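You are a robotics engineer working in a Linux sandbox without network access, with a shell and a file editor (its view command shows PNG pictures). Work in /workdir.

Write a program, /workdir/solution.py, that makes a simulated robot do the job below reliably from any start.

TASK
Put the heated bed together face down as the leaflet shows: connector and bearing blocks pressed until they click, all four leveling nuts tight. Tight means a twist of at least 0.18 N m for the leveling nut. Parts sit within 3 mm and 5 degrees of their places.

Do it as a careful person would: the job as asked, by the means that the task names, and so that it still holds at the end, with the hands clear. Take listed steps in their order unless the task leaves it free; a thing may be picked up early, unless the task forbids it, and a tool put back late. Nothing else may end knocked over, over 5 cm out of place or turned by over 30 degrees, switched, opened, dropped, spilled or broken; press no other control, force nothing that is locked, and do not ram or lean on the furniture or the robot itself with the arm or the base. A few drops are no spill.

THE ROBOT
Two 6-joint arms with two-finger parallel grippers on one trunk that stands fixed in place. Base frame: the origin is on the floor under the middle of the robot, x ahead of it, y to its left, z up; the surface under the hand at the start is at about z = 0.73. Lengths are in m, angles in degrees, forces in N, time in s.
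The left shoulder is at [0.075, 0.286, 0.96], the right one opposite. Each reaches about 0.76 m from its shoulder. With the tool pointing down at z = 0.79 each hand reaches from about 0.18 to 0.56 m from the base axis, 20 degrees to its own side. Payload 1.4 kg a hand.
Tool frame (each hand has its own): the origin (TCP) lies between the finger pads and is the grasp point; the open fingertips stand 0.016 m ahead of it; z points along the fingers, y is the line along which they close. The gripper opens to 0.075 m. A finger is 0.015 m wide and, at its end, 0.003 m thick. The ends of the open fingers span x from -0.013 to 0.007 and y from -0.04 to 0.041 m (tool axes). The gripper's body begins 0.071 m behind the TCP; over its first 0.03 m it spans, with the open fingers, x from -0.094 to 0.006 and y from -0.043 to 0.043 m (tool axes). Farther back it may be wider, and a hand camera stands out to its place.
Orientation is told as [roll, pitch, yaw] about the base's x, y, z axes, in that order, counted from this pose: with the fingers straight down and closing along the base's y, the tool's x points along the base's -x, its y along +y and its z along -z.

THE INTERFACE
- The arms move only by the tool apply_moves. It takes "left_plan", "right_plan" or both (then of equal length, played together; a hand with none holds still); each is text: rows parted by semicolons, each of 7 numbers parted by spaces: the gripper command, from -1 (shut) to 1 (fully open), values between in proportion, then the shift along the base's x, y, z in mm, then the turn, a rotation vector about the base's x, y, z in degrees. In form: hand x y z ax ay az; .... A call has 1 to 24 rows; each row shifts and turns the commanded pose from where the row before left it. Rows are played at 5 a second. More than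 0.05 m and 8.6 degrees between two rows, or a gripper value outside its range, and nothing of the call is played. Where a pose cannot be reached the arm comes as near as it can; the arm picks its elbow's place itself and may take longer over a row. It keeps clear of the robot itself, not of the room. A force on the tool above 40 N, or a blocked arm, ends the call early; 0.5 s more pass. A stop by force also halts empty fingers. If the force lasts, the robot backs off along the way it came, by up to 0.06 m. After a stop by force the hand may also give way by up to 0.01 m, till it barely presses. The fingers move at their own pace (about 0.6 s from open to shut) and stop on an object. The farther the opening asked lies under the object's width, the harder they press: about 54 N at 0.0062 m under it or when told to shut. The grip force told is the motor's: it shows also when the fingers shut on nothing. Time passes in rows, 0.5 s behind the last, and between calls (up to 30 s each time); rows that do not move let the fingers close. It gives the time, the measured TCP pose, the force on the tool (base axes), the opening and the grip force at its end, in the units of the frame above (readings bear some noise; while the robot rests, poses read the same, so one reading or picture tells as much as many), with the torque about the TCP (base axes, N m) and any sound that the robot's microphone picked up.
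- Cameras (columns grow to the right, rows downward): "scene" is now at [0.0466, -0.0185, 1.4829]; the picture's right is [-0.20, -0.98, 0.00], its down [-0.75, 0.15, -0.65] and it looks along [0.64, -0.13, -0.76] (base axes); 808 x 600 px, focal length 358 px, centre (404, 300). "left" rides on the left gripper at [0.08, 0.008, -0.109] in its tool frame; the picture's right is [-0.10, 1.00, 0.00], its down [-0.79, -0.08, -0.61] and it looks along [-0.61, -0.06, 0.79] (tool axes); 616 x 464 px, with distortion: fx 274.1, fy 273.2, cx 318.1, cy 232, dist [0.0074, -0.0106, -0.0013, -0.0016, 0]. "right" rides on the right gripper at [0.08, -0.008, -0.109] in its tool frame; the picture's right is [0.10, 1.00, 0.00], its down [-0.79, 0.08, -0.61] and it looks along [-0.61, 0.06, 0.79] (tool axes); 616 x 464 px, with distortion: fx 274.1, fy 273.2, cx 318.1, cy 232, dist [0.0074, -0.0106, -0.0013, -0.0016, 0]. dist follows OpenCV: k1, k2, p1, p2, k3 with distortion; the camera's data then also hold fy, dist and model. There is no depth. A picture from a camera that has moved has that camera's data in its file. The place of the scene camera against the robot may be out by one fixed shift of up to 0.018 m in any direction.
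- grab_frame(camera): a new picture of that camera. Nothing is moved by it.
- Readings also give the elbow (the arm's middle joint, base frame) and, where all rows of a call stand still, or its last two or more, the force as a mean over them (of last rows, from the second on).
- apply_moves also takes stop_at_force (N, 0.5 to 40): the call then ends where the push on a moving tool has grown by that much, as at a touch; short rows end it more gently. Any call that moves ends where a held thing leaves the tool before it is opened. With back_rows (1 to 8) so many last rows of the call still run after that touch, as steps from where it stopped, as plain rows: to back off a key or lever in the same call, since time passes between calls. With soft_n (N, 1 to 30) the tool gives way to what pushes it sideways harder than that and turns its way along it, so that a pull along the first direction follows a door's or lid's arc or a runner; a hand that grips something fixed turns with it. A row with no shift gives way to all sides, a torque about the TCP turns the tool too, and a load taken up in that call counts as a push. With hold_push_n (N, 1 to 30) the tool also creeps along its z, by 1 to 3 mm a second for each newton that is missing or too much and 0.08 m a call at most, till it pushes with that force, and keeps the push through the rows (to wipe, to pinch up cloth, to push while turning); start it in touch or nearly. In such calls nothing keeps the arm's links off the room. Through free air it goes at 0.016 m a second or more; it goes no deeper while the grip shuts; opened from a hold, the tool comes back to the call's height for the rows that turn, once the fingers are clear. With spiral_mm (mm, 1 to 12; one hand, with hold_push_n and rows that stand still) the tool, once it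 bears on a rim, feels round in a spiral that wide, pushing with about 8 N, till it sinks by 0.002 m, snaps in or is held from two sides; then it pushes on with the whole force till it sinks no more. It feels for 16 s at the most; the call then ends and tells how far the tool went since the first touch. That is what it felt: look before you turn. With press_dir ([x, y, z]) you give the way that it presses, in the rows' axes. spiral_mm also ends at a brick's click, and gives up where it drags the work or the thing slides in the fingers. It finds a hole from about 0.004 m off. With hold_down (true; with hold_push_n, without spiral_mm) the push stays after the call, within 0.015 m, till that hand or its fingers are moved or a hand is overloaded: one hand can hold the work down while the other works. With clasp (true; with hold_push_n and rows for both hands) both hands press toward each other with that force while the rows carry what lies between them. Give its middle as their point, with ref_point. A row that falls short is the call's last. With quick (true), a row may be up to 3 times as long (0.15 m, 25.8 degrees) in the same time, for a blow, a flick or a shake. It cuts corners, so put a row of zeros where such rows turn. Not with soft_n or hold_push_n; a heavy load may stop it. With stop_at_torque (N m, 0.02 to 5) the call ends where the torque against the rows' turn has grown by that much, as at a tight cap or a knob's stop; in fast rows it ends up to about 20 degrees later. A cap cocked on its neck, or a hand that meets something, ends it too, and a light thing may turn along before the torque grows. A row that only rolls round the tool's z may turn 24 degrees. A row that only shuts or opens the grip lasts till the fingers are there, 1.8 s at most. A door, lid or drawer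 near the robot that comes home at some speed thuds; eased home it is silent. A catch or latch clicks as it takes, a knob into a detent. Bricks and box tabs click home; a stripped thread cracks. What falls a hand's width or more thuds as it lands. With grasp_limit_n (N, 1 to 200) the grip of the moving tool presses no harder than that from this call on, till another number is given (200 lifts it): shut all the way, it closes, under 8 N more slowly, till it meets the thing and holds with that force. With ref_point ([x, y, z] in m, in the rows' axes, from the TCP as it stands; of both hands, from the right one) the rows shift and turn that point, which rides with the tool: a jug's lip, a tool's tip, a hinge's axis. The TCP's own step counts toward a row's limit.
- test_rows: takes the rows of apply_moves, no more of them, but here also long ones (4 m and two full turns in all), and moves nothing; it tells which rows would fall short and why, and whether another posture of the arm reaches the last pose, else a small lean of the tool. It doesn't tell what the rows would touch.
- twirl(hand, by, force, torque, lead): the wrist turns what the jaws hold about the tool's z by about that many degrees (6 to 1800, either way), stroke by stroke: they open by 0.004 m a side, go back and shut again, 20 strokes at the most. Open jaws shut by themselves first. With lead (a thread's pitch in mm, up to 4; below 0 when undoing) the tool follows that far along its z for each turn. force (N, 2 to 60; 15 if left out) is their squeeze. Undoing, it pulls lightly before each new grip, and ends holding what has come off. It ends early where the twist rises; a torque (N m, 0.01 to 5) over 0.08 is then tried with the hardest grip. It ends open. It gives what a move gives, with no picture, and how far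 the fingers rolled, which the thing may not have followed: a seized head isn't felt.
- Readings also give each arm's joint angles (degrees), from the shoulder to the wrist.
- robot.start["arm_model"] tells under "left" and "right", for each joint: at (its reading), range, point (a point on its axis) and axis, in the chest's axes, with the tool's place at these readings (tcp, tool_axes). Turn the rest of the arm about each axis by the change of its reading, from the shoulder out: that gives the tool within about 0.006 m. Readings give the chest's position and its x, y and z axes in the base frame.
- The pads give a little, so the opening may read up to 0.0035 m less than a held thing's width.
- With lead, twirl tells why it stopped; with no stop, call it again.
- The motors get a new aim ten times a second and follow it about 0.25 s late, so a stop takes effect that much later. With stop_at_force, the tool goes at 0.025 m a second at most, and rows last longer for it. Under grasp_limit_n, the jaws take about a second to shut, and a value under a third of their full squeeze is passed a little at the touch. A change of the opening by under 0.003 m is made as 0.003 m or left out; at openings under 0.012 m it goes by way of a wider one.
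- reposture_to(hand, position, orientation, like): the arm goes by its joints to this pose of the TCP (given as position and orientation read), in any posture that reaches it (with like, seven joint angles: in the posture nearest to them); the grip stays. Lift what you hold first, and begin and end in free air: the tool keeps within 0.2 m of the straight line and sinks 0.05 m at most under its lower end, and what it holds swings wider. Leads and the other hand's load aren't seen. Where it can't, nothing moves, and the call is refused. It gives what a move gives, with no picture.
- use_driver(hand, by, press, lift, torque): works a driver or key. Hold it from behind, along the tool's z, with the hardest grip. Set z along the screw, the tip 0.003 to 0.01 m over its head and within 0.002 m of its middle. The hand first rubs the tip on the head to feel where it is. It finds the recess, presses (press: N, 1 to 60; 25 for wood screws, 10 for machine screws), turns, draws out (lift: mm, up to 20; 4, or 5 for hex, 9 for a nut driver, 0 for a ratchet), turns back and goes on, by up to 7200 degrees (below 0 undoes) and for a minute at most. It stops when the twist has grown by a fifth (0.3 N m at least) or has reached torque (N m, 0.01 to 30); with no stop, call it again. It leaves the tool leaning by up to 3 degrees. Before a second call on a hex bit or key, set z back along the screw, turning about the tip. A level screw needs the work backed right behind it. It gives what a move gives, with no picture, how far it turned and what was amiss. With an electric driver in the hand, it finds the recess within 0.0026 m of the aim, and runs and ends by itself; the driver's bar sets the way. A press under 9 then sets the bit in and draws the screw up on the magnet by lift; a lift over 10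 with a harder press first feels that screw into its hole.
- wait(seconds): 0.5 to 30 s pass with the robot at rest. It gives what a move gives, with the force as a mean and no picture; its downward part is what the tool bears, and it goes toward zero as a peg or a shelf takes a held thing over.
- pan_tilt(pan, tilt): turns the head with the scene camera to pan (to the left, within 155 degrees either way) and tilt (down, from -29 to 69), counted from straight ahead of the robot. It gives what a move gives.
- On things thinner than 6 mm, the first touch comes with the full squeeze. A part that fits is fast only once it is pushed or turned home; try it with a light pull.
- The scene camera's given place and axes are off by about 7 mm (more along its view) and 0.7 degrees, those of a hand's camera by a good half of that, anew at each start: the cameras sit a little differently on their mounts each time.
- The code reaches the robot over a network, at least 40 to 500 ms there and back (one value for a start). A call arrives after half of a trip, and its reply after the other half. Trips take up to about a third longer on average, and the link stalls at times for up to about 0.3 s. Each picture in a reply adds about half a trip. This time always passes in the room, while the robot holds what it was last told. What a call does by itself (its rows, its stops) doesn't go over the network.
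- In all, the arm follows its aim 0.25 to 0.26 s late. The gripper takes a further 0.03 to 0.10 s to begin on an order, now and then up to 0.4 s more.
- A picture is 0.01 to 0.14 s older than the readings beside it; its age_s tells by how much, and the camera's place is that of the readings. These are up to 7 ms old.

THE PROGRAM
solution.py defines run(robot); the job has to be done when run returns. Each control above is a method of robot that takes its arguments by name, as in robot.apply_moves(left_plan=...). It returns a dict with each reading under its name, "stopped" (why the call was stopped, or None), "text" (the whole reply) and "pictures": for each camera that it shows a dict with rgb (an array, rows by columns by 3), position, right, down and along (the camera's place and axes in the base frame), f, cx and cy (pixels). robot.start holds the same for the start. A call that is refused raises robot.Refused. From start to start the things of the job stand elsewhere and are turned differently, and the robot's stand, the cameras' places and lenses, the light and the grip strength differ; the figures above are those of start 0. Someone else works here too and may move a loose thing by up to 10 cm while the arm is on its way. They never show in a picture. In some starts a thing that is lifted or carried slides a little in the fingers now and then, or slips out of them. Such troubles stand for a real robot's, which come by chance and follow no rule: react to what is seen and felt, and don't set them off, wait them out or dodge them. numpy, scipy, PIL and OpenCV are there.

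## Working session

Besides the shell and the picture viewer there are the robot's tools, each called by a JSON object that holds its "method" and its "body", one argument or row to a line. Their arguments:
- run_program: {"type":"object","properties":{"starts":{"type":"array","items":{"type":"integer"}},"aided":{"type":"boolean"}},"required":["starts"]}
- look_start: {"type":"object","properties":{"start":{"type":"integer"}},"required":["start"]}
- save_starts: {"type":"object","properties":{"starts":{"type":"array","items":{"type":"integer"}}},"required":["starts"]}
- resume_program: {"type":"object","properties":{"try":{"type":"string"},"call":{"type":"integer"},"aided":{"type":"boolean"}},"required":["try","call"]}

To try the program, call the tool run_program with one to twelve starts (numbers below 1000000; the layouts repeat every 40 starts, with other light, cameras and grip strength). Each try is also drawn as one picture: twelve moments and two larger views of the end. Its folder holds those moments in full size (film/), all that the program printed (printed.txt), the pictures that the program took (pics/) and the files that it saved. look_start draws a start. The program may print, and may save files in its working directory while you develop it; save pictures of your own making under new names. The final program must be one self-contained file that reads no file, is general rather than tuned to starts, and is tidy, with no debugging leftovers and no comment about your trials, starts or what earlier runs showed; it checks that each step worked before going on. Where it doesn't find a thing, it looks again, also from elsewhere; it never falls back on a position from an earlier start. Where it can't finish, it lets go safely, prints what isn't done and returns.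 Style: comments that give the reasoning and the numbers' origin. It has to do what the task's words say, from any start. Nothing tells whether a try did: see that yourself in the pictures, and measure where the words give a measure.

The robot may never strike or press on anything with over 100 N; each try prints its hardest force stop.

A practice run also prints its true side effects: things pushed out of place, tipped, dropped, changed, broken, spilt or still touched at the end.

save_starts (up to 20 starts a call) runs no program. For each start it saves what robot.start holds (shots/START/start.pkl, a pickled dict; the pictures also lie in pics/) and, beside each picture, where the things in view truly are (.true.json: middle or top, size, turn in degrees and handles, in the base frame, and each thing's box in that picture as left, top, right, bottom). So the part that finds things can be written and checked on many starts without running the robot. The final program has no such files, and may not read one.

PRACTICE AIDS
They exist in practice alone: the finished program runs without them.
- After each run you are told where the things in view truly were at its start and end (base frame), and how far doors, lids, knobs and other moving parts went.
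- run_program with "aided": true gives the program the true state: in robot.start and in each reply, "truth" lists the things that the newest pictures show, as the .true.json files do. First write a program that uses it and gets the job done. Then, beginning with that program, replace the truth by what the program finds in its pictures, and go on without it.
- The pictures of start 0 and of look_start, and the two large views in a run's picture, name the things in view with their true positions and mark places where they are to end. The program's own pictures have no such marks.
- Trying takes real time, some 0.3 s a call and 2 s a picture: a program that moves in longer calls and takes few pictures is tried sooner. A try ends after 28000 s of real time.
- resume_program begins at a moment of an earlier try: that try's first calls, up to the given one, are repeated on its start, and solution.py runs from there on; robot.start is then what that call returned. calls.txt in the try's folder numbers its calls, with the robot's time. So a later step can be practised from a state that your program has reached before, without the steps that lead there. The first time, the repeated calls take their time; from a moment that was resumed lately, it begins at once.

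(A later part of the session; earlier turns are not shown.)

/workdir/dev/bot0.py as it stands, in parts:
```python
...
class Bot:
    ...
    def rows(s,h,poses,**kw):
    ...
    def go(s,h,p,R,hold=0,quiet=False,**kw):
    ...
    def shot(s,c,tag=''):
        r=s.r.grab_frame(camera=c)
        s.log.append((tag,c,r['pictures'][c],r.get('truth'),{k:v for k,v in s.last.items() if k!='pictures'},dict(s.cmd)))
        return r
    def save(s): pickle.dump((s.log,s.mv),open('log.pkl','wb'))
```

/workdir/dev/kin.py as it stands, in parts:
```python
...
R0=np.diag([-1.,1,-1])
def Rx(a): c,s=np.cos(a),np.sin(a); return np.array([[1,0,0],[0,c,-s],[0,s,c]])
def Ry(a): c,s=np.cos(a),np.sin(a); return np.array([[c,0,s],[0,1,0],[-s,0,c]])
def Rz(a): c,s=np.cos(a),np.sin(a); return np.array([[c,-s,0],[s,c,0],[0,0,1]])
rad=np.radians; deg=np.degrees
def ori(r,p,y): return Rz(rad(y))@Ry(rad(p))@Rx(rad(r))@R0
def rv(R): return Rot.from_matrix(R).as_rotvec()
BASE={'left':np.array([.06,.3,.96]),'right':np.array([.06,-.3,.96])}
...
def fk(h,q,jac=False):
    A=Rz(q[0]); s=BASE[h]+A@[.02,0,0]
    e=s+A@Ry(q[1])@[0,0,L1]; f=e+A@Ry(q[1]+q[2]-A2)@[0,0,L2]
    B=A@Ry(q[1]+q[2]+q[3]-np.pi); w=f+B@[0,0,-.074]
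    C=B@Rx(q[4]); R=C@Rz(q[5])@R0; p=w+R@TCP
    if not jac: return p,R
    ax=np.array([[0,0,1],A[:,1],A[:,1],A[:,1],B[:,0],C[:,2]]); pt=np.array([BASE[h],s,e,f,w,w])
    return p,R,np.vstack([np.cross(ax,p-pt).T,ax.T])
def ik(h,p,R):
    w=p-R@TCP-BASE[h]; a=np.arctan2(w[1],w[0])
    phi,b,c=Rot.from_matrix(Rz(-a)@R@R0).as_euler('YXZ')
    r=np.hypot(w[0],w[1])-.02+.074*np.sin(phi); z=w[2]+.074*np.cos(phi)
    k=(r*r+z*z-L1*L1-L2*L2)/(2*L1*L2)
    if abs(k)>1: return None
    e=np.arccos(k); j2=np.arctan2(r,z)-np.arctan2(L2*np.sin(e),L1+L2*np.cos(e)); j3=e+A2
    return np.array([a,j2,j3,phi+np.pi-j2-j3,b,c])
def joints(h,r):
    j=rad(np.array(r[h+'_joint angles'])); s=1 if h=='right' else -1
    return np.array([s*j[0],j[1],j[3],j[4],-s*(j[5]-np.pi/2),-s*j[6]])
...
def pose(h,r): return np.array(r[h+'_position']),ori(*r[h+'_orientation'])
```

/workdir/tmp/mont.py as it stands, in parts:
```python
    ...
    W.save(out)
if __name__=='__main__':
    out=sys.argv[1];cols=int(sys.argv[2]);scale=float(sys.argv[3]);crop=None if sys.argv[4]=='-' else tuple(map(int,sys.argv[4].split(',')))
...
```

View /workdir/tmp/a.png

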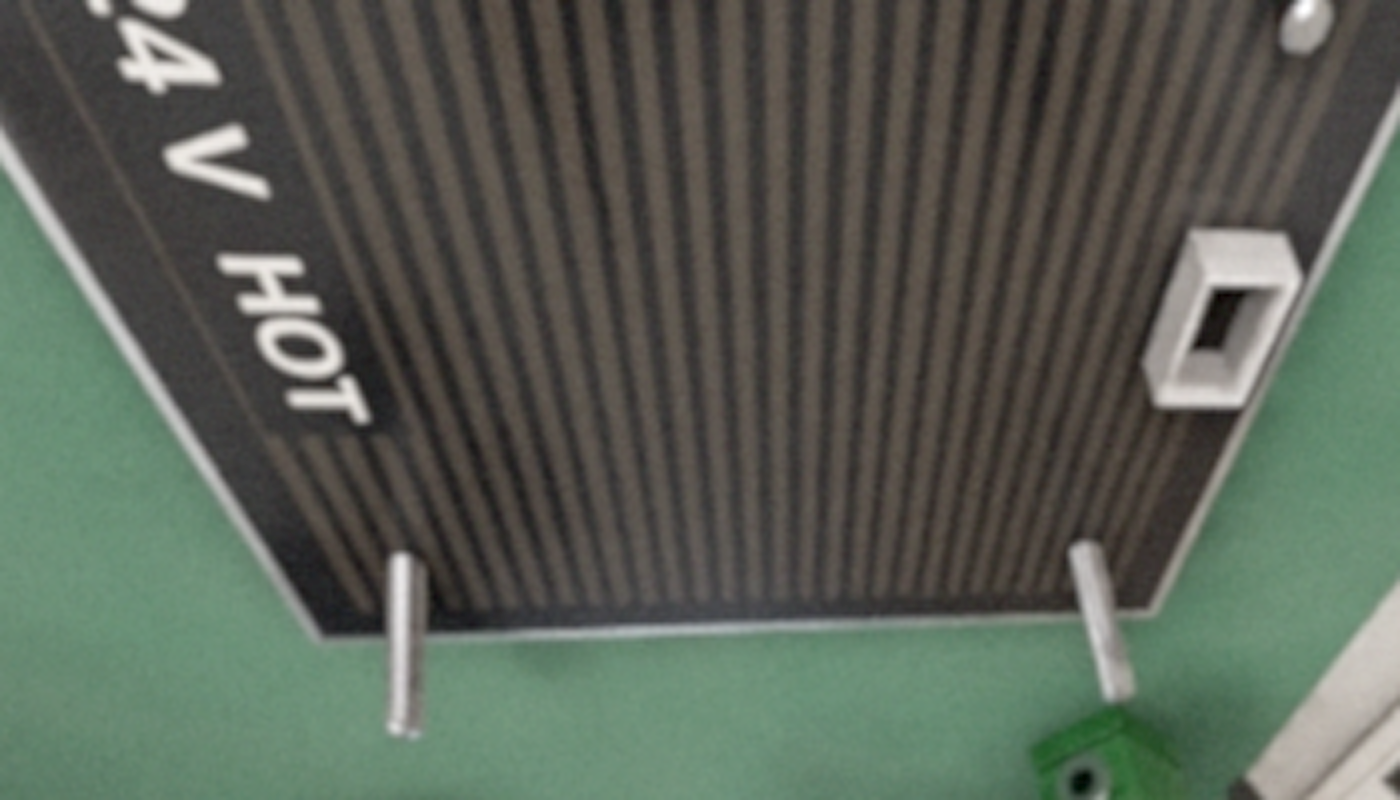

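```bash
cd /workdir; cat > dev/vis0.py <<'E'
from kin import *
import cv2
def T4(R=np.eye(3),p=(0,0,0)):
    T=np.eye(4);T[:3,:3]=R;T[:3,3]=p;return T
def inv(T): return T4(T[:3,:3].T,-T[:3,:3].T@T[:3,3])
def ap(T,X): return np.asarray(X)@T[:3,:3].T+T[:3,3]
def expm(x): return T4(Rot.from_rotvec(x[3:6]).as_matrix(),x[:3])
def logm(T): return np.r_[T[:3,3],rv(T[:3,:3])]
class View:
    def __init__(s,pic):
        s.rgb=np.asarray(pic['rgb']); s.img=s.rgb.astype(np.float32)
        s.f=np.array([pic['f'],pic.get('fy',pic['f'])]); s.c=np.array([pic['cx'],pic['cy']])-.5
        s.d=np.array(pic.get('dist',[0]*5),float)
        U,_,V=np.linalg.svd(np.array([pic['right'],pic['down'],pic['along']]).T); s.T=T4(U@V,pic['position'])
    def project(s,X):
        z=np.maximum(X[...,2],1e-3); x=np.clip(X[...,0]/z,-1.7,1.7);y=np.clip(X[...,1]/z,-1.7,1.7)
        k1,k2,p1,p2,k3=s.d; r=x*x+y*y; k=1+k1*r+k2*r*r
        return np.stack([x*k+2*p1*x*y+p2*(r+2*x*x),y*k+p1*(r+2*y*y)+2*p2*x*y],-1)*s.f+s.c
    def ray(s,uv):
        uv=np.asarray(uv,float); X=np.concatenate([(uv-s.c)/s.f,np.ones(uv.shape[:-1]+(1,))],-1)
        for _ in range(4): X[...,:2]+=(uv-s.project(X))/s.f
        return X
def samp(img,uv,mode=cv2.INTER_CUBIC):
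    uv=uv.astype(np.float32); return cv2.remap(img,uv[...,0],uv[...,1],mode,borderMode=cv2.BORDER_REPLICATE)
def rim(n=40,a=.074,z=0):
    t=np.linspace(-.07,.07,n); X=[];D=[]
    for k in range(4):
        R=Rz(k*np.pi/2); X.append(np.c_[np.full(n,a),t,np.full(n,z)]@R.T); D.append(np.tile(R[:,0],(n,1)))
    return np.vstack(X),np.vstack(D)
def hand_mask(v):
    m=np.zeros(v.rgb.shape[:2],np.uint8)
    cv2.fillPoly(m,[np.array([(100,330),(225,185),(262,185),(262,320),(375,320),(375,175),(410,175),(560,330),(500,464),(160,464)])],1)
    return m
def fit_rim(v,T,verbose=False):
    """T: plate->camera"""
    X,D=rim(); Tn=np.cross([0,0,1],D); mask=hand_mask(v)
    w=np.minimum(v.img[...,0],v.img[...,2])*1.0; w=np.ascontiguousarray(w)
    ridge=cv2.GaussianBlur(w,(0,0),.8)-cv2.morphologyEx(cv2.GaussianBlur(w,(0,0),.8),cv2.MORPH_OPEN,np.ones((9,9)))
    T0=T.copy()
    def geo(T):
        u=v.project(ap(T,X)); t=v.project(ap(T,X+Tn*1e-3))-u; o=v.project(ap(T,X+D*1e-3))-u
        n=np.c_[t[:,1],-t[:,0]]; n/=np.linalg.norm(n,axis=1)[:,None]+1e-9; k=(n*o).sum(1); n*=np.sign(k)[:,None]
        ok=(u[:,0]>3)&(u[:,0]<612)&(u[:,1]>3)&(u[:,1]<460); ok&=samp(mask,u[None],cv2.INTER_NEAREST)[0]==0
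        return u,n,np.abs(k),ok
    # coarse: shift/rot
    u,n,k,ok=geo(T); best=(-1e9,)
    dark=cv2.GaussianBlur(v.img.max(2),(0,0),1.5); rg=cv2.GaussianBlur(np.minimum(ridge,40),(0,0),2)
    sh=np.stack(np.meshgrid(np.arange(-45,46,3),np.arange(-45,46,3)),-1).reshape(-1,1,2); c=u[ok].mean(0)
    for a in rad(np.arange(-8,9,2)):
        for sc in (.92,.96,1,1.04,1.08):
            A=sc*Rz(a)[:2,:2]; uu=(u[ok]-c)@A.T+c+sh
            s=(samp(rg,uu,cv2.INTER_LINEAR)*(samp(dark,uu-n[ok]*(3+3*k[ok,None]),cv2.INTER_LINEAR)<samp(dark,uu+n[ok]*(3+3*k[ok,None]),cv2.INTER_LINEAR))).mean(1); i=s.argmax()
            if s[i]>best[0]: best=(s[i],uu[i])
    def solve(T,Xs,tgt,nn,sig):
        for _ in range(4):
            Xc=ap(T,Xs); r=((v.project(Xc)-tgt)*nn).sum(1)
            J=np.stack([((v.project(ap(expm(np.eye(6)[i]*1e-5),Xc))-tgt)*nn).sum(1)-r for i in range(6)],1)/1e-5
            W=1/(1+(r/sig)**2)**2/sig**2; P=np.diag([1/.02**2]*3+[1/.1**2]*3)
            H=J.T@(J*W[:,None])+P
            T=expm(-np.linalg.solve(H,J.T@(W*r)+P@logm(T@inv(T0))))@T
        return T,r,H
    T,_,_=solve(T,np.vstack([X[ok]]*2),np.vstack([best[1]]*2),np.vstack([np.tile([1,0],(ok.sum(),1)),np.tile([0,1],(ok.sum(),1))]),20)
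    for rng,sig in ((10,4),(6,2),(3,.7),(2,.4)):
        u,n,k,ok=geo(T); s=np.arange(-16,16.01,.25)
        prof=samp(w,u[:,None]+n[:,None]*s[None,:,None]); g=np.gradient(cv2.GaussianBlur(prof,(9,1),1.5),axis=1)
        off=np.zeros(len(u)); st=off.copy()
        for i in np.flatnonzero(ok):
            hw=int(round(max(k[i],.9)*4)); sc=np.minimum(np.roll(g[i],hw),-np.roll(g[i],-hw)*1.5); sc[np.abs(s)>rng]=-1e9; j=sc.argmax(); st[i]=sc[j]
            e=[]
            for sg,jj in ((1,j-hw),(-1,j+hw)):
                lo=max(jj-3,1); m=lo+np.argmax(sg*g[i,lo:min(jj+4,len(s)-1)]); a,b,c_=sg*g[i,m-1:m+2]
                e.append(s[m]+.25*np.clip(.5*(a-c_)/min(a-2*b+c_,-1e-6),-1,1))
            off[i]=np.mean(e)
        ok&=st>1
        tgt=u+n*off[:,None]
        T,r,H=solve(T,X[ok],tgt[ok],n[ok],sig)
    return T,r,H,(X[ok],tgt[ok],n[ok])
E
cat > tmp/an3.py <<'E'
import sys; sys.path.insert(0,'dev')
from vis0 import *
import pickle
np.set_printoptions(precision=1,suppress=True,linewidth=200)
for st,(x,y,yaw) in ((28,(.455,0,-90)),(39,(.457,-.009,-89)),(10,(.5,-.039,176))):
    log,mv=pickle.load(open(f'runs/006_start{st}/log.pkl','rb'))
    P=T4(Rz(rad(yaw)),(x,y,.746)); out=[]
    for i,l in enumerate([l for l in log if l[0]=='plate']):
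        v=View(l[2]); T,r,H,pts=fit_rim(v,inv(v.T)@P)
        C=P@inv(T); h=l[1]; tool=T4(*pose(h,l[4])[::-1]); true=C@inv(v.T)@tool
        sd=np.sqrt(np.diag(np.linalg.inv(H)))
        if i%4==0: print(st,i,len(r),(np.abs(r)<.5).sum(),np.median(np.abs(r)).round(2),(true[:3,3]-tool[:3,3])*1e3,deg(rv(true[:3,:3]@tool[:3,:3].T)),sd[:3]*1e3,deg(sd[3:])*10)
        out.append(dict(h=h,T=T,r=r,H=H,pts=pts,read=l[4],cam=v.T,cmd=l[5][h],P=P,pic=l[2]))
    pickle.dump(out,open(f'tmp/fit{st}.pkl','wb'))
E
python3 tmp/an3.py
```

```text
28 0 156 153 0.07 [ 3.3  1.3 -0.4] [-1.4 -0.4  1.2] [0.9 0.5 0.2] [0.9 1.3 1.2]
28 4 94 93 0.07 [ 1.9  2.9 -0.9] [-1.2 -0.1  0.5] [0.6 0.5 0.6] [1.5 1.2 1.1]
28 8 74 60 0.1 [ 9.5 -7.1  3.2] [1.5 0.2 1.1] [2.1 1.6 0.8] [3.4 3.5 2.8]
28 12 94 87 0.05 [-0.8  5.9 -4. ] [-1.4  0.5  0.8] [1.3 0.8 0.5] [2.  2.3 1.7]
28 16 95 93 0.04 [-2.8  5.8 -3. ] [-1.4 -0.   1.2] [1.2 0.8 0.8] [2.2 2.3 1.5]
28 20 117 115 0.06 [ 2.4  4.5 -4.3] [-1.4  0.3  1.2] [0.4 0.6 0.1] [1.5 0.9 0.5]
28 24 116 113 0.06 [-3.6  6.2 -4. ] [-1.9  0.6  1.7] [0.6 0.3 0.1] [0.9 1.1 1. ]
28 28 114 110 0.06 [ 0.7  4.5 -2.1] [-1.4 -0.1  1. ] [0.5 0.6 0.2] [1.4 1.1 0.6]
28 32 141 135 0.07 [-1.1 -6.8 -2.2] [-0.  -1.2 -1.3] [1.  0.7 0.2] [1.3 1.6 1.6]
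28 36 101 98 0.06 [ 6.4 -3.  -5.4] [-0.6 -0.6 -0.9] [0.9 1.3 1.1] [2.7 1.5 1.4]
28 40 105 103 0.05 [ 6.2 -6.5 -2.8] [-0.3 -0.3 -1.5] [0.6 0.6 0.5] [1.6 1.  1.1]
28 44 101 98 0.06 [ 4.3 -7.2 -1.5] [ 0.1 -1.  -1.4] [0.6 0.5 0.2] [1.4 1.3 0.7]
28 48 109 104 0.05 [-6.1 -2.8 -3.9] [ 0.1 -1.1 -0.9] [0.5 0.4 0.2] [1.1 1.2 0.6]
28 52 80 77 0.05 [  8.4   0.8 -11.3] [ 0.4 -0.2 -0.7] [1.6 1.4 1.1] [3.6 3.3 1.9]
28 56 118 109 0.06 [ 4.  -4.6 -1.6] [-0.1 -0.3 -1.1] [0.5 0.6 0.6] [1.3 0.8 1.2]
39 0 156 156 0.06 [-0.1  3.8 -0.7] [1.3 0.  3. ] [0.9 0.5 0.2] [0.9 1.3 1.1]
39 4 100 98 0.06 [-0.6  5.1 -2.4] [1.3 0.5 2.5] [0.6 0.5 0.6] [1.4 1.1 1.1]
39 8 92 86 0.07 [-0.6  4.6 -1.7] [ 0.7 -0.3  2.5] [1.5 1.2 0.5] [2.2 2.7 1.9]
39 12 91 89 0.07 [ 1.2  4.5 -2.1] [ 0.4 -1.   2.6] [0.7 0.9 0.7] [2.1 1.3 1.2]
39 16 145 144 0.07 [ 0.5  6.1 -2.7] [ 0.8 -0.   2.5] [0.7 0.4 0.2] [0.9 1.2 1. ]
39 20 139 133 0.08 [ 0.7  3.8 -3.2] [1.3 0.1 2.5] [1.1 0.9 0.2] [1.6 1.8 1.8]
39 24 138 131 0.08 [-1.1  2.9 -1.5] [0.9 0.6 2.5] [0.5 0.7 0.1] [1.2 0.8 0.7]
39 28 84 78 0.05 [ 2.3  4.8 -3. ] [ 1.1 -0.3  2.9] [3.2 0.5 0.6] [1.2 6.7 4.2]
39 32 141 140 0.06 [-1.7  1.  -4.8] [ 2.6 -0.5 -3.8] [0.8 0.4 0.4] [0.9 1.3 1. ]
39 36 143 134 0.07 [-2.7  2.1 -4.5] [ 2.1  0.  -3.3] [0.4 0.4 0.1] [1.  0.7 0.7]
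39 40 142 142 0.06 [-3.4  3.2 -5.3] [ 1.8 -0.1 -3.8] [0.6 0.7 0.2] [1.3 1.  1. ]
39 44 111 110 0.06 [-3.6  2.2 -5.2] [ 2.7  0.  -3.7] [1.  1.3 1. ] [2.5 1.4 1.6]
39 48 119 112 0.05 [-3.7  2.5 -6.1] [ 2.2  0.  -3.7] [0.4 0.5 0.1] [1.2 0.9 0.5]
39 52 138 137 0.07 [-3.3  2.1 -6.4] [ 3.4 -0.5 -3.7] [0.4 0.5 0.2] [1.2 0.8 0.6]
39 56 92 92 0.05 [-3.9  2.4 -3.4] [ 2.7  0.6 -3.2] [1.1 1.8 1.4] [3.7 1.6 1.6]
10 0 154 151 0.05 [-2.7 21.6 -1. ] [-1.5  4.1  1.8] [0.8 0.5 0.2] [0.9 1.2 1. ]
10 4 97 91 0.06 [-11.1  10.2  -2.2] [-1.6  4.4  0.8] [0.8 0.4 0.3] [1.2 1.8 1.4]
10 8 147 142 0.05 [ 2.  23.5  0.8] [-1.3  4.4  2.3] [0.5 0.3 0.2] [0.7 0.9 0.9]
10 12 52 46 0.06 [ 8.9 11.8 -1.4] [1.4 4.3 0.8] [ 9.  11.2  0.8] [23.1 14.5 29.2]
10 16 155 153 0.07 [-4.4 19.9 -3.6] [-1.4  4.2  1. ] [0.6 0.5 0.1] [1.  1.1 0.8]
10 20 136 136 0.08 [-5.5  5.3 10.5] [-2.1  4.5  1.5] [1.7 0.9 0.4] [1.8 2.8 1.2]
10 24 95 87 0.07 [-6.3 20.3 -2.3] [-1.   4.6  0.9] [1.4 0.7 0.4] [1.6 2.4 1.5]
10 28 117 114 0.07 [-10.1  15.7   0.1] [-1.6  4.4  1.1] [0.6 0.6 0.3] [1.4 1.2 0.6]
10 32 140 133 0.04 [-0.4 -2.4 -4.3] [-2.1 -0.2  1.3] [0.5 0.4 0.2] [1.1 0.9 0.7]
10 36 105 103 0.07 [ 2.4 -0.2 -4.7] [-2.8 -0.1  0.2] [1.1 1.5 1.1] [2.9 1.5 1.5]
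10 40 134 128 0.05 [ 3.  -3.8 -1.1] [-2.3 -0.1  0.8] [0.7 0.4 0.2] [1.  1.  1.2]
10 44 126 121 0.05 [ 1.5  2.6 -3.5] [-2.6 -0.3  1.1] [0.4 0.7 0.1] [1.4 0.9 0.8]
10 48 109 109 0.05 [ 2.5  2.3 -3.9] [-2.5 -0.3  1.2] [0.9 1.3 1. ] [2.5 1.4 1.5]
10 52 90 71 0.14 [ -7.5 -10.6  14.9] [-1.1  1.8  1.9] [0.7 0.5 0.3] [1.1 1.2 1.4]
10 56 103 101 0.06 [ 2.5  1.7 -3.1] [-2.7 -0.3  0.8] [1.  1.1 0.7] [2.4 1.6 1.4]
```

```bash
cd /workdir; cat > tmp/an4.py <<'E'
import sys; sys.path.insert(0,'dev')
from vis0 import *
import pickle
from scipy.optimize import least_squares
np.set_printoptions(precision=2,suppress=True,linewidth=200)
def meas(h,r):
    qj=joints(h,r); p,R=pose(h,r)
    def f(q):
        a,B=fk(h,q); return np.r_[(q-qj)/rad(.04),(a-p)/1e-4,rv(B@R.T)/rad(.05)]
    return least_squares(f,qj).x
def grav(h,q):
    A=Rz(q[0]); s=BASE[h]+A@[.02,0,0]
    e=s+A@Ry(q[1])@[0,0,L1]; f=e+A@Ry(q[1]+q[2]-A2)@[0,0,L2]
    B=A@Ry(q[1]+q[2]+q[3]-np.pi); w=f+B@[0,0,-.074]; C=B@Rx(q[4]); R=C@Rz(q[5])@R0
    ax=np.array([[0,0,1],A[:,1],A[:,1],A[:,1],B[:,0],C[:,2]]); pt=np.array([BASE[h],s,e,f,w,w])
    ms=[(1,1.47,(s+e)/2),(2,.98,(e+f)/2),(3,.47,(f+w)/2),(4,.4,w),(5,.75,w+R@[.01,0,.07])]
    t=np.zeros(6)
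    for k,m,c in ms: t[:k+1]+=(np.cross(c-pt,[0,0,-9.81*m])*ax).sum(1)[:k+1]
    return t
D={}
for st in (28,39,10):
    out=pickle.load(open(f'tmp/fit{st}.pkl','rb'))
    for h in ('left','right'):
        O=[o for o in out if o['h']==h and (np.abs(o['r'])<.5).mean()>.9 and len(o['r'])>85]
        for o in O:
            o['q']=meas(h,o['read']); o['g']=grav(h,o['q']); o['e']=ik(h,*o['cmd'])-o['q']; o['M']=inv(T4(*fk(h,o['q'])[::-1]))@o['cam']; del o['pic']
        D[st,h]=O
pickle.dump(D,open('tmp/D.pkl','wb'))
for k,O in D.items(): print(k,len(O),np.mean([logm(o['M']) for o in O],0)*1e3,np.std([logm(o['M']) for o in O],0)*1e3)
E
python3 tmp/an4.py; cat > tmp/an5.py <<'E'
import sys; sys.path.insert(0,'dev')
from vis0 import *
import pickle
from scipy.optimize import least_squares
np.set_printoptions(precision=2,suppress=True,linewidth=220)
D=pickle.load(open('tmp/D.pkl','rb'))
SG=dict(off=[rad(2)]*6,mount=[.003]*3+[rad(.4)]*3,plate=[.0004]*3+[1e-5,1e-5,rad(.3)],comp=[1e-9]+[rad(.3)]*2+[rad(1)]*3,back=[rad(.3)]*6,base=[.003]*3+[rad(.5)]*2+[1e-9],gain=[.01]*6,tool=[.003]*3+[rad(2)]*3,ecc=[rad(.5)]*12)
def run(keys,show=False):
  print('==',keys)
  for (st,h),O in D.items():
    M=expm(np.mean([logm(inv(O[0]['M'])@o['M']) for o in O],0)); M=O[0]['M']@M
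    sg=np.concatenate([SG[k] for k in keys]); idx=np.cumsum([0]+[len(SG[k]) for k in keys])
    def res(x):
        P={k:np.zeros(len(SG[k])) for k in SG}; P.update({k:(x*sg)[idx[i]:idx[i+1]] for i,k in enumerate(keys)}); E=[]
        for o in O:
            q=o['q']; q=q+P['off']+P['comp']*o['g']-P['back']*np.tanh(o['e']/rad(.15))+P['gain']*(q-[0,.8,1.2,1,0,0])+P['ecc'][:6]*np.sin(q)+P['ecc'][6:]*np.cos(q)
            Bm=T4(p=BASE[h]); C=Bm@expm(P['base'])@inv(Bm)@T4(*fk(h,q)[::-1])@expm(P['tool'])@M@expm(P['mount'])
            E.append(logm(o['T']@inv(inv(C)@o['P']@expm(P['plate']))))
        return np.array(E),P
    L=[np.linalg.cholesky(np.linalg.inv(np.linalg.inv(o['H'])*.25+np.diag([2e-4**2]*3+[rad(.05)**2]*3))).T for o in O]
    f=lambda x:np.r_[np.concatenate([l@e for l,e in zip(L,res(x)[0])]),x]
    s=least_squares(f,np.zeros(len(sg)),loss='soft_l1',f_scale=2); E,P=res(s.x)
    tp=np.array([.0,-.01,.135])
    print(st,h,'cost',round(s.cost),'tcp mm',np.median(np.abs(E[:,:3]+np.cross(E[:,3:],tp)),0)*1.48e3,'deg',deg(np.median(np.abs(E[:,3:]),0))*1.48)
    if show:
        for k in keys: print('    ',k,np.r_[P[k][:3]*1e3,deg(P[k][3:])] if k in('mount','plate','base','tool') else P[k]*100 if k=='gain' else deg(P[k]))
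run(['off','mount','plate'])
run(['off','mount','plate','comp'])
run(['off','mount','plate','comp','back'],True)
run(['off','mount','plate','comp','back','base','tool','gain'])
E
python3 tmp/an5.py
```

```text
(28, 'left') 27 [  80.27    7.44 -109.36 -496.13 -547.58 1601.75] [0.38 0.19 0.17 0.59 0.74 0.63]
(28, 'right') 27 [  80.04   -7.58 -109.44 -533.24 -483.78 1415.87] [0.31 0.19 0.21 0.7  0.66 0.56]
(39, 'left') 27 [  79.7     8.13 -109.03 -497.41 -547.29 1600.87] [0.36 0.55 0.19 0.71 0.66 0.93]
(39, 'right') 28 [  80.27   -8.2  -109.57 -533.92 -483.77 1414.76] [0.41 0.28 0.25 0.8  0.6  0.74]
(10, 'left') 27 [  78.69    8.17 -107.17 -496.81 -546.31 1601.82] [0.52 0.35 0.22 1.9  1.44 1.42]
(10, 'right') 21 [  79.88   -8.19 -109.44 -535.47 -483.78 1414.75] [0.3  0.33 0.22 1.11 1.03 1.42]
== ['off', 'mount', 'plate']
28 left cost 386 tcp mm [0.87 1.19 0.45] deg [0.13 0.13 0.11]
28 right cost 348 tcp mm [0.97 1.19 0.4 ] deg [0.08 0.15 0.14]
39 left cost 432 tcp mm [0.94 1.45 0.77] deg [0.11 0.23 0.08]
39 right cost 547 tcp mm [1.08 1.17 0.61] deg [0.07 0.12 0.14]
10 left cost 458 tcp mm [1.18 0.97 0.65] deg [0.14 0.15 0.11]
10 right cost 403 tcp mm [0.83 0.83 0.42] deg [0.06 0.14 0.15]
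== ['off', 'mount', 'plate', 'comp']
28 left cost 357 tcp mm [0.91 1.   0.43] deg [0.17 0.14 0.1 ]
28 right cost 297 tcp mm [0.55 0.94 0.57] deg [0.07 0.17 0.11]
39 left cost 406 tcp mm [0.91 1.2  0.63] deg [0.1  0.18 0.11]
39 right cost 491 tcp mm [0.89 0.87 0.45] deg [0.1  0.16 0.16]
10 left cost 439 tcp mm [1.22 0.83 0.62] deg [0.11 0.18 0.13]
10 right cost 391 tcp mm [0.89 0.82 0.36] deg [0.09 0.14 0.14]
== ['off', 'mount', 'plate', 'comp', 'back']
28 left cost 197 tcp mm [0.23 0.58 0.38] deg [0.09 0.18 0.09]
     off [ 0.91 -0.15 -0.29 -1.48 -1.71  0.27]
     mount [ 4.42 -0.86 -0.22  0.45  0.55  0.16]
     plate [ 0.86  7.27  0.52 -0.   -0.   -0.06]
     comp [-0.    0.03  0.09  0.27  0.92 -1.21]
     back [0.16 0.08 0.03 0.04 0.07 0.05]
28 right cost 156 tcp mm [0.35 0.43 0.38] deg [0.08 0.14 0.07]
     off [ 0.21 -0.97  0.24 -1.28 -0.8  -0.77]
     mount [-6.28 -2.19 -1.84  0.08 -0.23  0.08]
     plate [-0.59  1.33  1.09 -0.    0.    0.18]
     comp [ 0.    0.06  0.13  0.21  0.65 -0.23]
     back [0.17 0.07 0.01 0.01 0.04 0.06]
39 left cost 220 tcp mm [0.44 0.75 0.3 ] deg [0.1  0.22 0.08]
     off [-0.05 -0.24  0.53 -0.61  1.59  2.26]
     mount [ 1.35  2.82 -1.02  0.34  0.18 -0.02]
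     plate [-0.19 -0.24  0.55 -0.   -0.   -0.02]
     comp [-0.    0.02  0.06  0.32  0.12 -0.73]
     back [0.17 0.14 0.09 0.04 0.1  0.07]
39 right cost 400 tcp mm [0.4  0.82 0.49] deg [0.09 0.17 0.12]
     off [-1.17 -0.78  0.05 -2.56  1.65 -3.39]
     mount [-0.82 -3.34  4.77  0.37 -0.35 -0.08]
     plate [-1.13 13.82  1.24 -0.    0.   -0.55]
     comp [0.   0.06 0.06 0.53 0.54 0.12]
     back [0.12 0.02 0.01 0.01 0.05 0.09]
10 left cost 161 tcp mm [0.43 0.37 0.57] deg [0.13 0.1  0.08]
     off [ 2.14  0.81 -1.09  2.37 -3.67  1.57]
     mount [ -1.96  -1.66 -11.12   0.07   0.28   0.22]
     plate [ 2.58 -0.44  0.76  0.   -0.    1.11]
     comp [ 0.   -0.01  0.11  0.29  0.67 -0.44]
     back [ 0.19  0.09 -0.    0.02  0.09 -0.01]
10 right cost 262 tcp mm [0.37 0.35 0.31] deg [0.09 0.07 0.08]
     off [ 0.6   0.45 -0.11  0.14 -2.09  1.42]
     mount [-1.5   2.14  1.18  0.22  0.34  0.26]
     plate [ 3.03  1.15  0.16 -0.   -0.    0.78]
     comp [ 0.   -0.01  0.09  0.14  0.57 -0.59]
     back [ 0.18  0.1   0.03  0.01  0.09 -0.01]
== ['off', 'mount', 'plate', 'comp', 'back', 'base', 'tool', 'gain']
28 left cost 58 tcp mm [0.19 0.23 0.19] deg [0.06 0.06 0.05]
28 right cost 56 tcp mm [0.18 0.32 0.21] deg [0.05 0.08 0.04]
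39 left cost 59 tcp mm [0.22 0.27 0.21] deg [0.05 0.06 0.05]
39 right cost 81 tcp mm [0.47 0.22 0.28] deg [0.05 0.07 0.07]
10 left cost 94 tcp mm [0.25 0.3  0.38] deg [0.08 0.06 0.05]
10 right cost 219 tcp mm [0.26 0.16 0.23] deg [0.04 0.07 0.06]
```

```bash
cd /workdir; sed -i '/^run(/d' tmp/an5.py; cat > tmp/an6.py <<'E'
exec(open('tmp/an5.py').read())
B=['off','mount','plate','comp','back']
SG['base']=[.005]*3+[rad(.5)]*2+[1e-9]
run(B+['base'],True)
run(B+['gain']);run(B+['tool'])
run(B+['base','tool']);run(B+['base','gain']);run(B+['base','ecc'])
E
python3 tmp/an6.py
```

```text
== ['off', 'mount', 'plate', 'comp', 'back', 'base']
28 left cost 65 tcp mm [0.19 0.3  0.25] deg [0.04 0.07 0.07]
     off [ 0.7   0.66 -0.5  -1.3  -2.4   0.65]
     mount [ 4.49 -0.13 -0.56  0.43  0.66  0.19]
     plate [ 0.02  0.04  0.01 -0.   -0.   -0.04]
     comp [ 0.    0.03  0.06  0.29  1.26 -0.33]
     back [0.17 0.05 0.01 0.02 0.09 0.03]
     base [-6.57  3.23 -1.67  0.21 -0.97  0.  ]
28 right cost 58 tcp mm [0.17 0.27 0.21] deg [0.05 0.06 0.05]
     off [ 0.16 -0.19  0.38 -1.03 -0.3  -1.03]
     mount [-6.45 -1.39 -2.3   0.08 -0.28  0.06]
     plate [-0.01  0.01  0.02 -0.   -0.    0.01]
     comp [0.   0.05 0.04 0.22 0.65 0.6 ]
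     back [0.2  0.07 0.01 0.02 0.07 0.04]
     base [-1.83 -0.79 -3.02 -0.14 -0.78 -0.  ]
39 left cost 62 tcp mm [0.24 0.2  0.22] deg [0.05 0.06 0.06]
     off [-0.19  0.2   0.66 -0.17  0.63  2.75]
     mount [ 1.51  3.82 -1.7   0.28  0.31  0.04]
     plate [ 0.01 -0.01  0.02 -0.    0.    0.07]
     comp [-0.    0.04  0.01  0.3   0.63 -0.13]
     back [0.19 0.09 0.03 0.03 0.12 0.07]
     base [ 1.93  1.09 -4.05  0.25 -1.29 -0.  ]
39 right cost 85 tcp mm [0.42 0.21 0.33] deg [0.05 0.07 0.05]
     off [-0.37  0.75 -0.49 -2.48  2.67 -3.95]
     mount [-1.19 -1.93  4.24  0.38 -0.47 -0.12]
     plate [-0.04  0.05  0.01 -0.    0.   -0.02]
     comp [0.   0.02 0.09 0.39 1.   0.38]
     back [ 0.17  0.03 -0.   -0.01  0.07  0.07]
     base [-10.2   -8.35  -1.99  -0.51  -1.29  -0.  ]
10 left cost 97 tcp mm [0.26 0.26 0.35] deg [0.11 0.06 0.07]
     off [ 1.12 -0.5  -0.19  2.83 -4.06  1.89]
     mount [ -1.92  -0.44 -12.2    0.06   0.38   0.28]
     plate [ 0.04  0.04  0.04 -0.   -0.    0.3 ]
     comp [ 0.    0.04 -0.01  0.26  0.68 -0.08]
     back [ 0.18  0.09 -0.    0.03  0.08 -0.02]
     base [10.51  5.75 -6.71  0.35 -0.25  0.  ]
10 right cost 219 tcp mm [0.24 0.14 0.25] deg [0.05 0.08 0.07]
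     off [-0.06 -0.39  0.88  0.44 -1.83  1.35]
     mount [-1.54  2.24  0.92  0.22  0.32  0.25]
     plate [ 0.01  0.04  0.03  0.   -0.    0.12]
     comp [-0.    0.04 -0.    0.21  0.93 -0.27]
     back [ 0.17  0.1   0.04  0.01  0.07 -0.01]
     base [ 2.58  7.13 -4.29  0.03 -0.59  0.  ]
== ['off', 'mount', 'plate', 'comp', 'back', 'gain']
28 left cost 178 tcp mm [0.21 0.6  0.29] deg [0.09 0.16 0.06]
28 right cost 145 tcp mm [0.27 0.55 0.31] deg [0.08 0.09 0.07]
39 left cost 208 tcp mm [0.34 0.75 0.25] deg [0.09 0.22 0.09]
39 right cost 375 tcp mm [0.36 0.94 0.43] deg [0.09 0.17 0.11]
10 left cost 141 tcp mm [0.34 0.29 0.56] deg [0.11 0.11 0.09]
10 right cost 256 tcp mm [0.3  0.37 0.37] deg [0.09 0.06 0.07]
== ['off', 'mount', 'plate', 'comp', 'back', 'tool']
28 left cost 196 tcp mm [0.23 0.58 0.38] deg [0.09 0.18 0.09]
28 right cost 154 tcp mm [0.35 0.44 0.38] deg [0.08 0.14 0.07]
39 left cost 219 tcp mm [0.44 0.74 0.3 ] deg [0.1  0.22 0.09]
39 right cost 398 tcp mm [0.41 0.81 0.49] deg [0.09 0.17 0.12]
10 left cost 158 tcp mm [0.44 0.37 0.57] deg [0.13 0.1  0.08]
10 right cost 261 tcp mm [0.37 0.35 0.3 ] deg [0.08 0.07 0.08]
== ['off', 'mount', 'plate', 'comp', 'back', 'base', 'tool']
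28 left cost 63 tcp mm [0.19 0.3  0.24] deg [0.04 0.07 0.07]
28 right cost 57 tcp mm [0.17 0.27 0.21] deg [0.05 0.06 0.05]
39 left cost 61 tcp mm [0.24 0.2  0.22] deg [0.06 0.06 0.06]
39 right cost 83 tcp mm [0.42 0.21 0.33] deg [0.05 0.07 0.05]
10 left cost 94 tcp mm [0.26 0.25 0.35] deg [0.11 0.06 0.07]
10 right cost 218 tcp mm [0.25 0.14 0.25] deg [0.05 0.08 0.07]
== ['off', 'mount', 'plate', 'comp', 'back', 'base', 'gain']
28 left cost 58 tcp mm [0.19 0.22 0.19] deg [0.06 0.06 0.05]
28 right cost 56 tcp mm [0.18 0.31 0.2 ] deg [0.05 0.08 0.04]
39 left cost 60 tcp mm [0.23 0.26 0.21] deg [0.05 0.06 0.05]
39 right cost 79 tcp mm [0.46 0.22 0.28] deg [0.04 0.07 0.07]
10 left cost 93 tcp mm [0.27 0.28 0.37] deg [0.08 0.05 0.05]
10 right cost 218 tcp mm [0.27 0.16 0.23] deg [0.04 0.08 0.07]
== ['off', 'mount', 'plate', 'comp', 'back', 'base', 'ecc']
28 left cost 57 tcp mm [0.18 0.25 0.17] deg [0.05 0.07 0.05]
28 right cost 54 tcp mm [0.24 0.29 0.2 ] deg [0.05 0.07 0.04]
39 left cost 59 tcp mm [0.2  0.25 0.17] deg [0.05 0.06 0.05]
39 right cost 74 tcp mm [0.48 0.29 0.29] deg [0.05 0.07 0.06]
10 left cost 90 tcp mm [0.27 0.29 0.37] deg [0.08 0.05 0.05]
10 right cost 215 tcp mm [0.15 0.14 0.22] deg [0.07 0.07 0.06]
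```

```bash
cd /workdir
cat > tmp/rect.py <<'E'
import sys; sys.path.insert(0,'dev')
from vis0 import *
import pickle
def load(st): 
    return [(View(o['pic']),o['T'],o['P']) for o in pickle.load(open(f'tmp/fit{st}.pkl','rb')) if (np.abs(o['r'])<.5).mean()>.9 and len(o['r'])>85]
def rect(V,O,a,b,ex,ey,res,near=15,minel=0):
    """O: object->plate; plane spanned by a,b ; ex,ey ranges mm"""
    gx,gy=np.meshgrid(np.arange(*ex,res),np.arange(ey[1],ey[0],-res)); X=(gx[...,None]*a[0]+gy[...,None]*a[1]+b)*1e-3
    L=[]
    for v,T,_ in V:
        Xc=ap(T@O,X); u=v.project(Xc); ok=(u[...,0]>0)&(u[...,0]<615)&(u[...,1]>0)&(u[...,1]<463)&(samp(hand_mask(v),u,cv2.INTER_NEAREST)==0)
        if ok.mean()<.7: continue
        im=samp(v.img,u); im[~ok]=np.nan; L.append((np.linalg.norm(Xc.mean((0,1))),im))
    L.sort(key=lambda t:t[0]); im=np.nanmedian([l[1] for l in L[:near]],0)
    im=(255*(np.clip(np.nan_to_num(im),0,255)/255)**.7).astype(np.uint8)[...,::-1].copy()
    step=5 if ex[1]-ex[0]<90 else 10
    for t in np.arange(np.ceil(ex[0]/step)*step,ex[1],step): x=int((t-ex[0])/res); im[::6,x]=(0,0,255); cv2.putText(im,f'{t:.0f}',(x-8,10),0,.35,(0,255,255))
    for t in np.arange(np.ceil(ey[0]/step)*step+step,ey[1],step): y=int((ey[1]-t)/res); im[y,::6]=(0,0,255); cv2.putText(im,f'{t:.0f}',(0,y+4),0,.35,(0,255,255))
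    return im
XY=np.array([[1,0,0],[0,1,0]]);XZ=np.array([[1,0,0],[0,0,1]]);YZ=np.array([[0,1,0],[0,0,1]])
if __name__=='__main__':
    V=load(10)+load(28)
    a=rect(V,np.eye(4),XY,[0,0,0],(-80,80),(-80,80),.2,40)
    b=rect(V,np.eye(4),XY,[0,0,7],(-40,20),(45,77),.08)
    c=rect(V,np.eye(4),XY,[0,0,31],(-70,-40),(40,72),.08)
    d=rect(V,np.eye(4),XZ,[0,55,0],(-70,-40),(4,36),.08)
    cv2.imwrite('tmp/a.png',np.hstack([a,np.vstack([b,np.hstack([c,d])])]))
E
python3 tmp/rect.py 2>&1 | grep -v Warn
```

```text
(no output)
```

View /workdir/tmp/a.png

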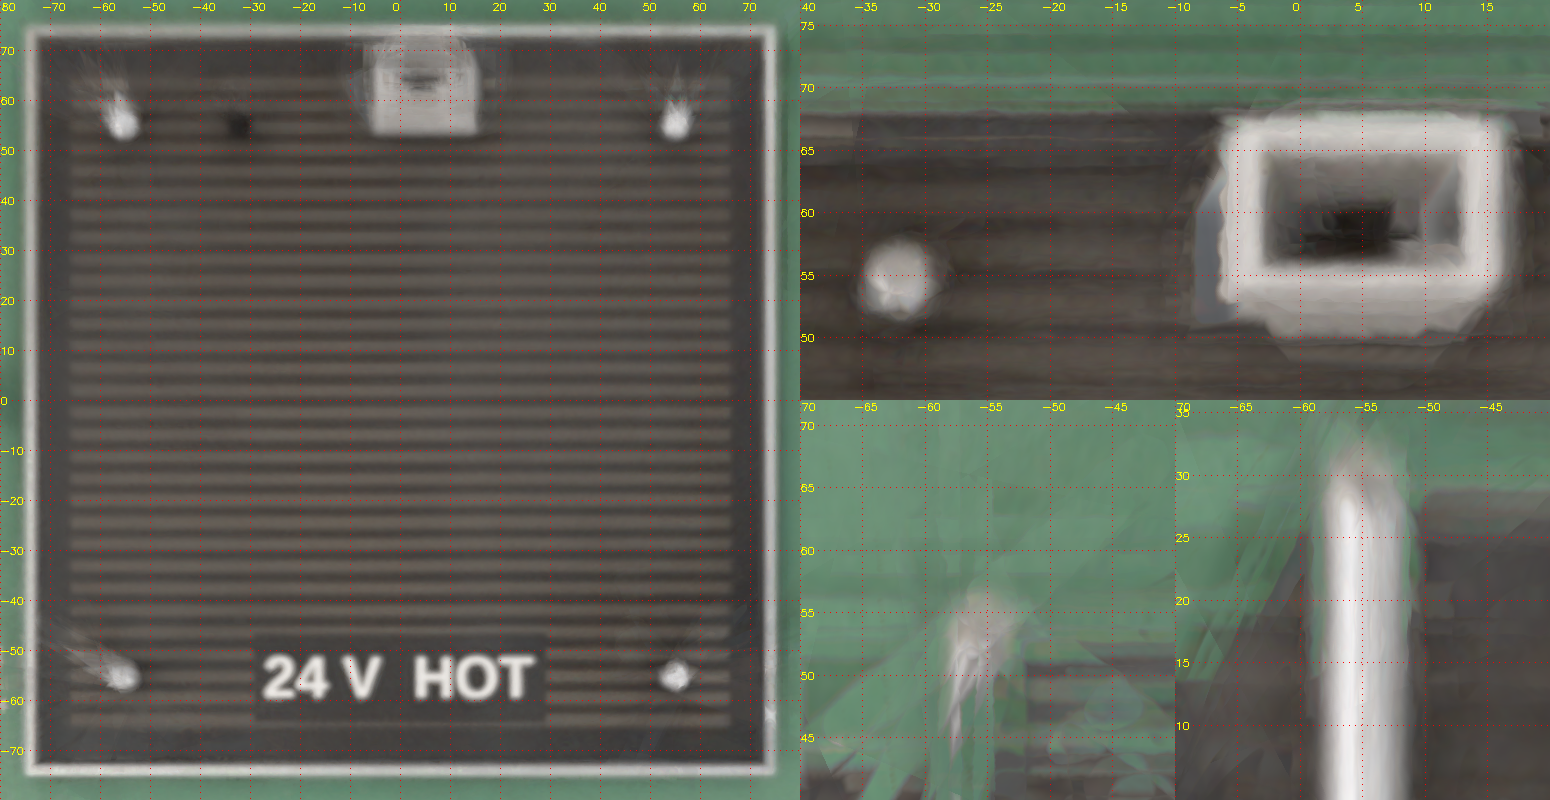

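```bash
cd /workdir
cat > solution.py <<'E'
import sys; sys.path.insert(0,'/workdir/dev')
from bot0 import *
def jmove(b,h,p,R,zmin=.77):
    if not ok(h,p,R,rad(5)): return False
    q0=ik(h,*b.cmd[h]); q1=ik(h,np.array(p),R); k=int(np.abs(deg(q1-q0)).max()/4)+2
    P=[fk(h,q0+(q1-q0)*i/k) for i in range(1,k+1)]
    P=[(x[0]+[0,0,max(0,min(p[2],b.cmd[h][0][2])-x[0][2])],x[1]) for x in P]
    b.rows(h,P+[P[-1]]*2); return True
def run(robot):
    b=Bot(robot); rng=np.random.default_rng(1)
    T={t['name']:t for t in robot.start['truth']}
    home={'left':[.25,.42,.95],'right':[.25,-.42,.95]}
    for h in home: b.go(h,home[h],ori(0,0,0))
    # gripper seen by the other hand
    jmove(b,'right',[.33,-.05,.86],ori(0,0,0))
    jmove(b,'left',[.36,.16,.93],Rz(rad(-90))@Ry(rad(-35))@R0)
    for yaw in (0,45,90):
        jmove(b,'right',[.33,-.03,.84],ori(0,0,yaw))
        for g in (1,-1):
            b.g['right']=g; b.rows('right',[b.cmd['right']]*4); b.shot('left','grip')
    b.g['right']=1
    jmove(b,'left',home['left'],ori(0,0,0)); jmove(b,'right',home['right'],ori(0,0,0))
    for h,things in (('left',dict(plate=(.455,0,.746),conn=(.368,.22,.748),relief=(.394,.14,.748),carr=(.502,.215,.755))),('right',dict(plate=(.455,0,.746),block=(.346,-.319,.754),nut=(.372,-.167,.748)))):
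        for nm,c in things.items():
            c=np.array(c); az=deg(np.arctan2(*(c-BASE[h])[1::-1])); n=0
            for t in range(3000):
                R=Rz(rad(az+(-105+210*(n+rng.random())/8)*(1 if t<1500 else .5)))@Ry(rad(rng.uniform(-35,10)))@Rx(rad(rng.uniform(-10,10)))@R0
                v=np.array([rng.uniform(-.55,-.25),rng.uniform(-.2,.2),1.]); v/=np.linalg.norm(v)
                d=rng.uniform(.15,.22) if nm in('plate','carr') else rng.uniform(.1,.15)
                p=c-R@(v*d)-R@[.08,0,-.109]
                if p[2]<(.815 if nm=='plate' else .8) or not jmove(b,h,p,R): continue
                b.shot(h,nm); n+=1
                if n==8: break
            b.go(h,b.cmd[h][0]+[0,0,.04],b.cmd[h][1])
        jmove(b,h,home[h],ori(0,0,0))
    b.save()
E
```

```text
(no output)
```

{"method": "run_program", "body": {
  "starts": [28],
  "aided": true
}}

```text
start 28: the program ran to its end; ended at 206 s after 112 calls; force stops 0; side effects: none; picture: runs/007_start28/film.png
truly, at the start (base frame, m): heated bed plate middle [0.455, 0.0, 0.76], turned -90.0 degrees; strain relief middle [0.394, 0.14, 0.748], turned 113.0 degrees; tall bed spacer middle [0.296, 0.284, 0.751], turned 153.0 degrees; tall bed spacer middle [0.451, 0.105, 0.751], turned -2.0 degrees; short bed spacer middle [0.206, 0.263, 0.736], turned 88.0 degrees; tall bed spacer middle [0.354, 0.254, 0.751], turned 108.0 degrees; bed carriage middle [0.502, 0.215, 0.756], turned -90.0 degrees; heater connector middle [0.368, 0.22, 0.748], turned 38.0 degrees; linear bearing block middle [0.538, -0.137, 0.754], turned -133.0 degrees; linear bearing block middle [0.346, -0.319, 0.754], turned 57.0 degrees; leveling nut middle [0.305, -0.002, 0.748], turned 50.0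 degrees; leveling nut middle [0.5, -0.219, 0.748], turned 46.0 degrees; leveling nut middle [0.372, -0.167, 0.748], turned -50.0 degrees; leveling nut middle [0.531, -0.316, 0.748], turned 143.0 degrees; orange cloth middle [0.428, 0.516, 0.748], its own corners [[0.534, 0.539, 0.731], [0.427, 0.546, 0.731], [0.362, 0.446, 0.744], [0.47, 0.571, 0.732]], 25% lying open; green work board middle [0.44, 0.0, 0.74], turned -90.0 degrees
truly, at the end (base frame, m): heated bed plate middle [0.455, 0.0, 0.76], turned -90.0 degrees; strain relief middle [0.394, 0.14, 0.748], turned 113.0 degrees; tall bed spacer middle [0.296, 0.284, 0.751], turned 153.0 degrees; tall bed spacer middle [0.451, 0.105, 0.751], turned -2.0 degrees; short bed spacer middle [0.206, 0.263, 0.736], turned 88.0 degrees; tall bed spacer middle [0.354, 0.254, 0.751], turned 108.0 degrees; bed carriage middle [0.502, 0.215, 0.756], turned -90.0 degrees; heater connector middle [0.368, 0.22, 0.748], turned 38.0 degrees; linear bearing block middle [0.538, -0.137, 0.754], turned -133.0 degrees; linear bearing block middle [0.346, -0.319, 0.754], turned 57.0 degrees; leveling nut middle [0.305, -0.002, 0.748], turned 50.0 degrees; leveling nut middle [0.5, -0.219, 0.748], turned 46.0 degrees; leveling nut middle [0.372, -0.167, 0.748], turned -50.0 degrees; leveling nut middle [0.531, -0.316, 0.748], turned 143.0 degrees; orange cloth middle [0.428, 0.516, 0.748], its own corners [[0.534, 0.539, 0.731], [0.427, 0.546, 0.731], [0.362, 0.446, 0.744], [0.47, 0.571, 0.732]], 25% lying open
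left go [0.25 0.42 0.95] err [-4.7  1.4  2.6] [-0.7  1.9 -0.6] F [1.5, 1.2, 0.6] None
right go [ 0.25 -0.42  0.95] err [ 0.5  2.6 -0.2] [ 0.1  0.7 -2. ] F [1.4, -0.9, 1.5] None
left go [ 0.44  -0.009  0.872] err [ 3.5 -2.5 -1.8] [-0.  -1.2 -0.9] F [-2.6, 0.9, -1.2] None
left go [0.378 0.205 0.841] err [ 1.1 -2.9 -8.1] [-0.7 -0.4 -0.8] F [0.4, -0.1, -0.4] None
left go [0.373 0.126 0.841] err [  0.4   3.3 -12.5] [ 0.6  0.1 -0.2] F [-0.8, 1.1, -0.6] None
left go [0.489 0.215 0.849] err [ -1.5   0.6 -16.6] [ 0.9  0.7 -0.7] F [-0.5, -0.1, -0.8] None
right go [0.443 0.003 0.875] err [6.  4.6 8.1] [ 2.  -1.5 -0.7] F [-3.4, -2.7, -0.3] None
right go [ 0.352 -0.311  0.84 ] err [ 2.4  2.5 -6.2] [ 0.3 -0.6  0.7] F [0.2, 1.0, -0.6] None
right go [ 0.377 -0.18   0.84 ] err [ 0.6  1.3 -8.4] [0.6 0.5 0.2] F [-0.1, -0.9, -0.6] None
```

```bash
cd /workdir; cat > tmp/v3.py <<'E'
import sys; sys.path.insert(0,'dev')
from vis0 import *
import pickle
log,mv=pickle.load(open('runs/007_start28/log.pkl','rb'))
g=lambda m:(255*(m/255.)**.6).astype(np.uint8)
G=[l for l in log if l[0]=='grip']
cv2.imwrite('tmp/a.png',g(np.vstack([np.hstack([l[2]['rgb'][::-1,::-1,::-1][60:,50:570] for l in G[i::2]]) for i in (0,1)])))
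rows=[]
for nm,c in dict(conn=(.368,.22,.748),relief=(.394,.14,.748),block=(.346,-.319,.754),nut=(.372,-.167,.748)).items():
    r=[]
    for l in [l for l in log if l[0]==nm]:
        v=View(l[2]); X=ap(inv(v.T),c); u=v.project(X); w=int(274/X[2]*(.04 if nm=='conn' else .065))
        r.append(cv2.resize(cv2.getRectSubPix(v.rgb,(w,w),tuple(u)),(196,196),interpolation=cv2.INTER_CUBIC)[::-1,::-1,::-1])
    r+=[r[0]*0]*(8-len(r)); rows.append(np.hstack(r))
cv2.imwrite('tmp/b.png',np.vstack(rows))
E
python3 tmp/v3.py
```

```text
(no output)
```

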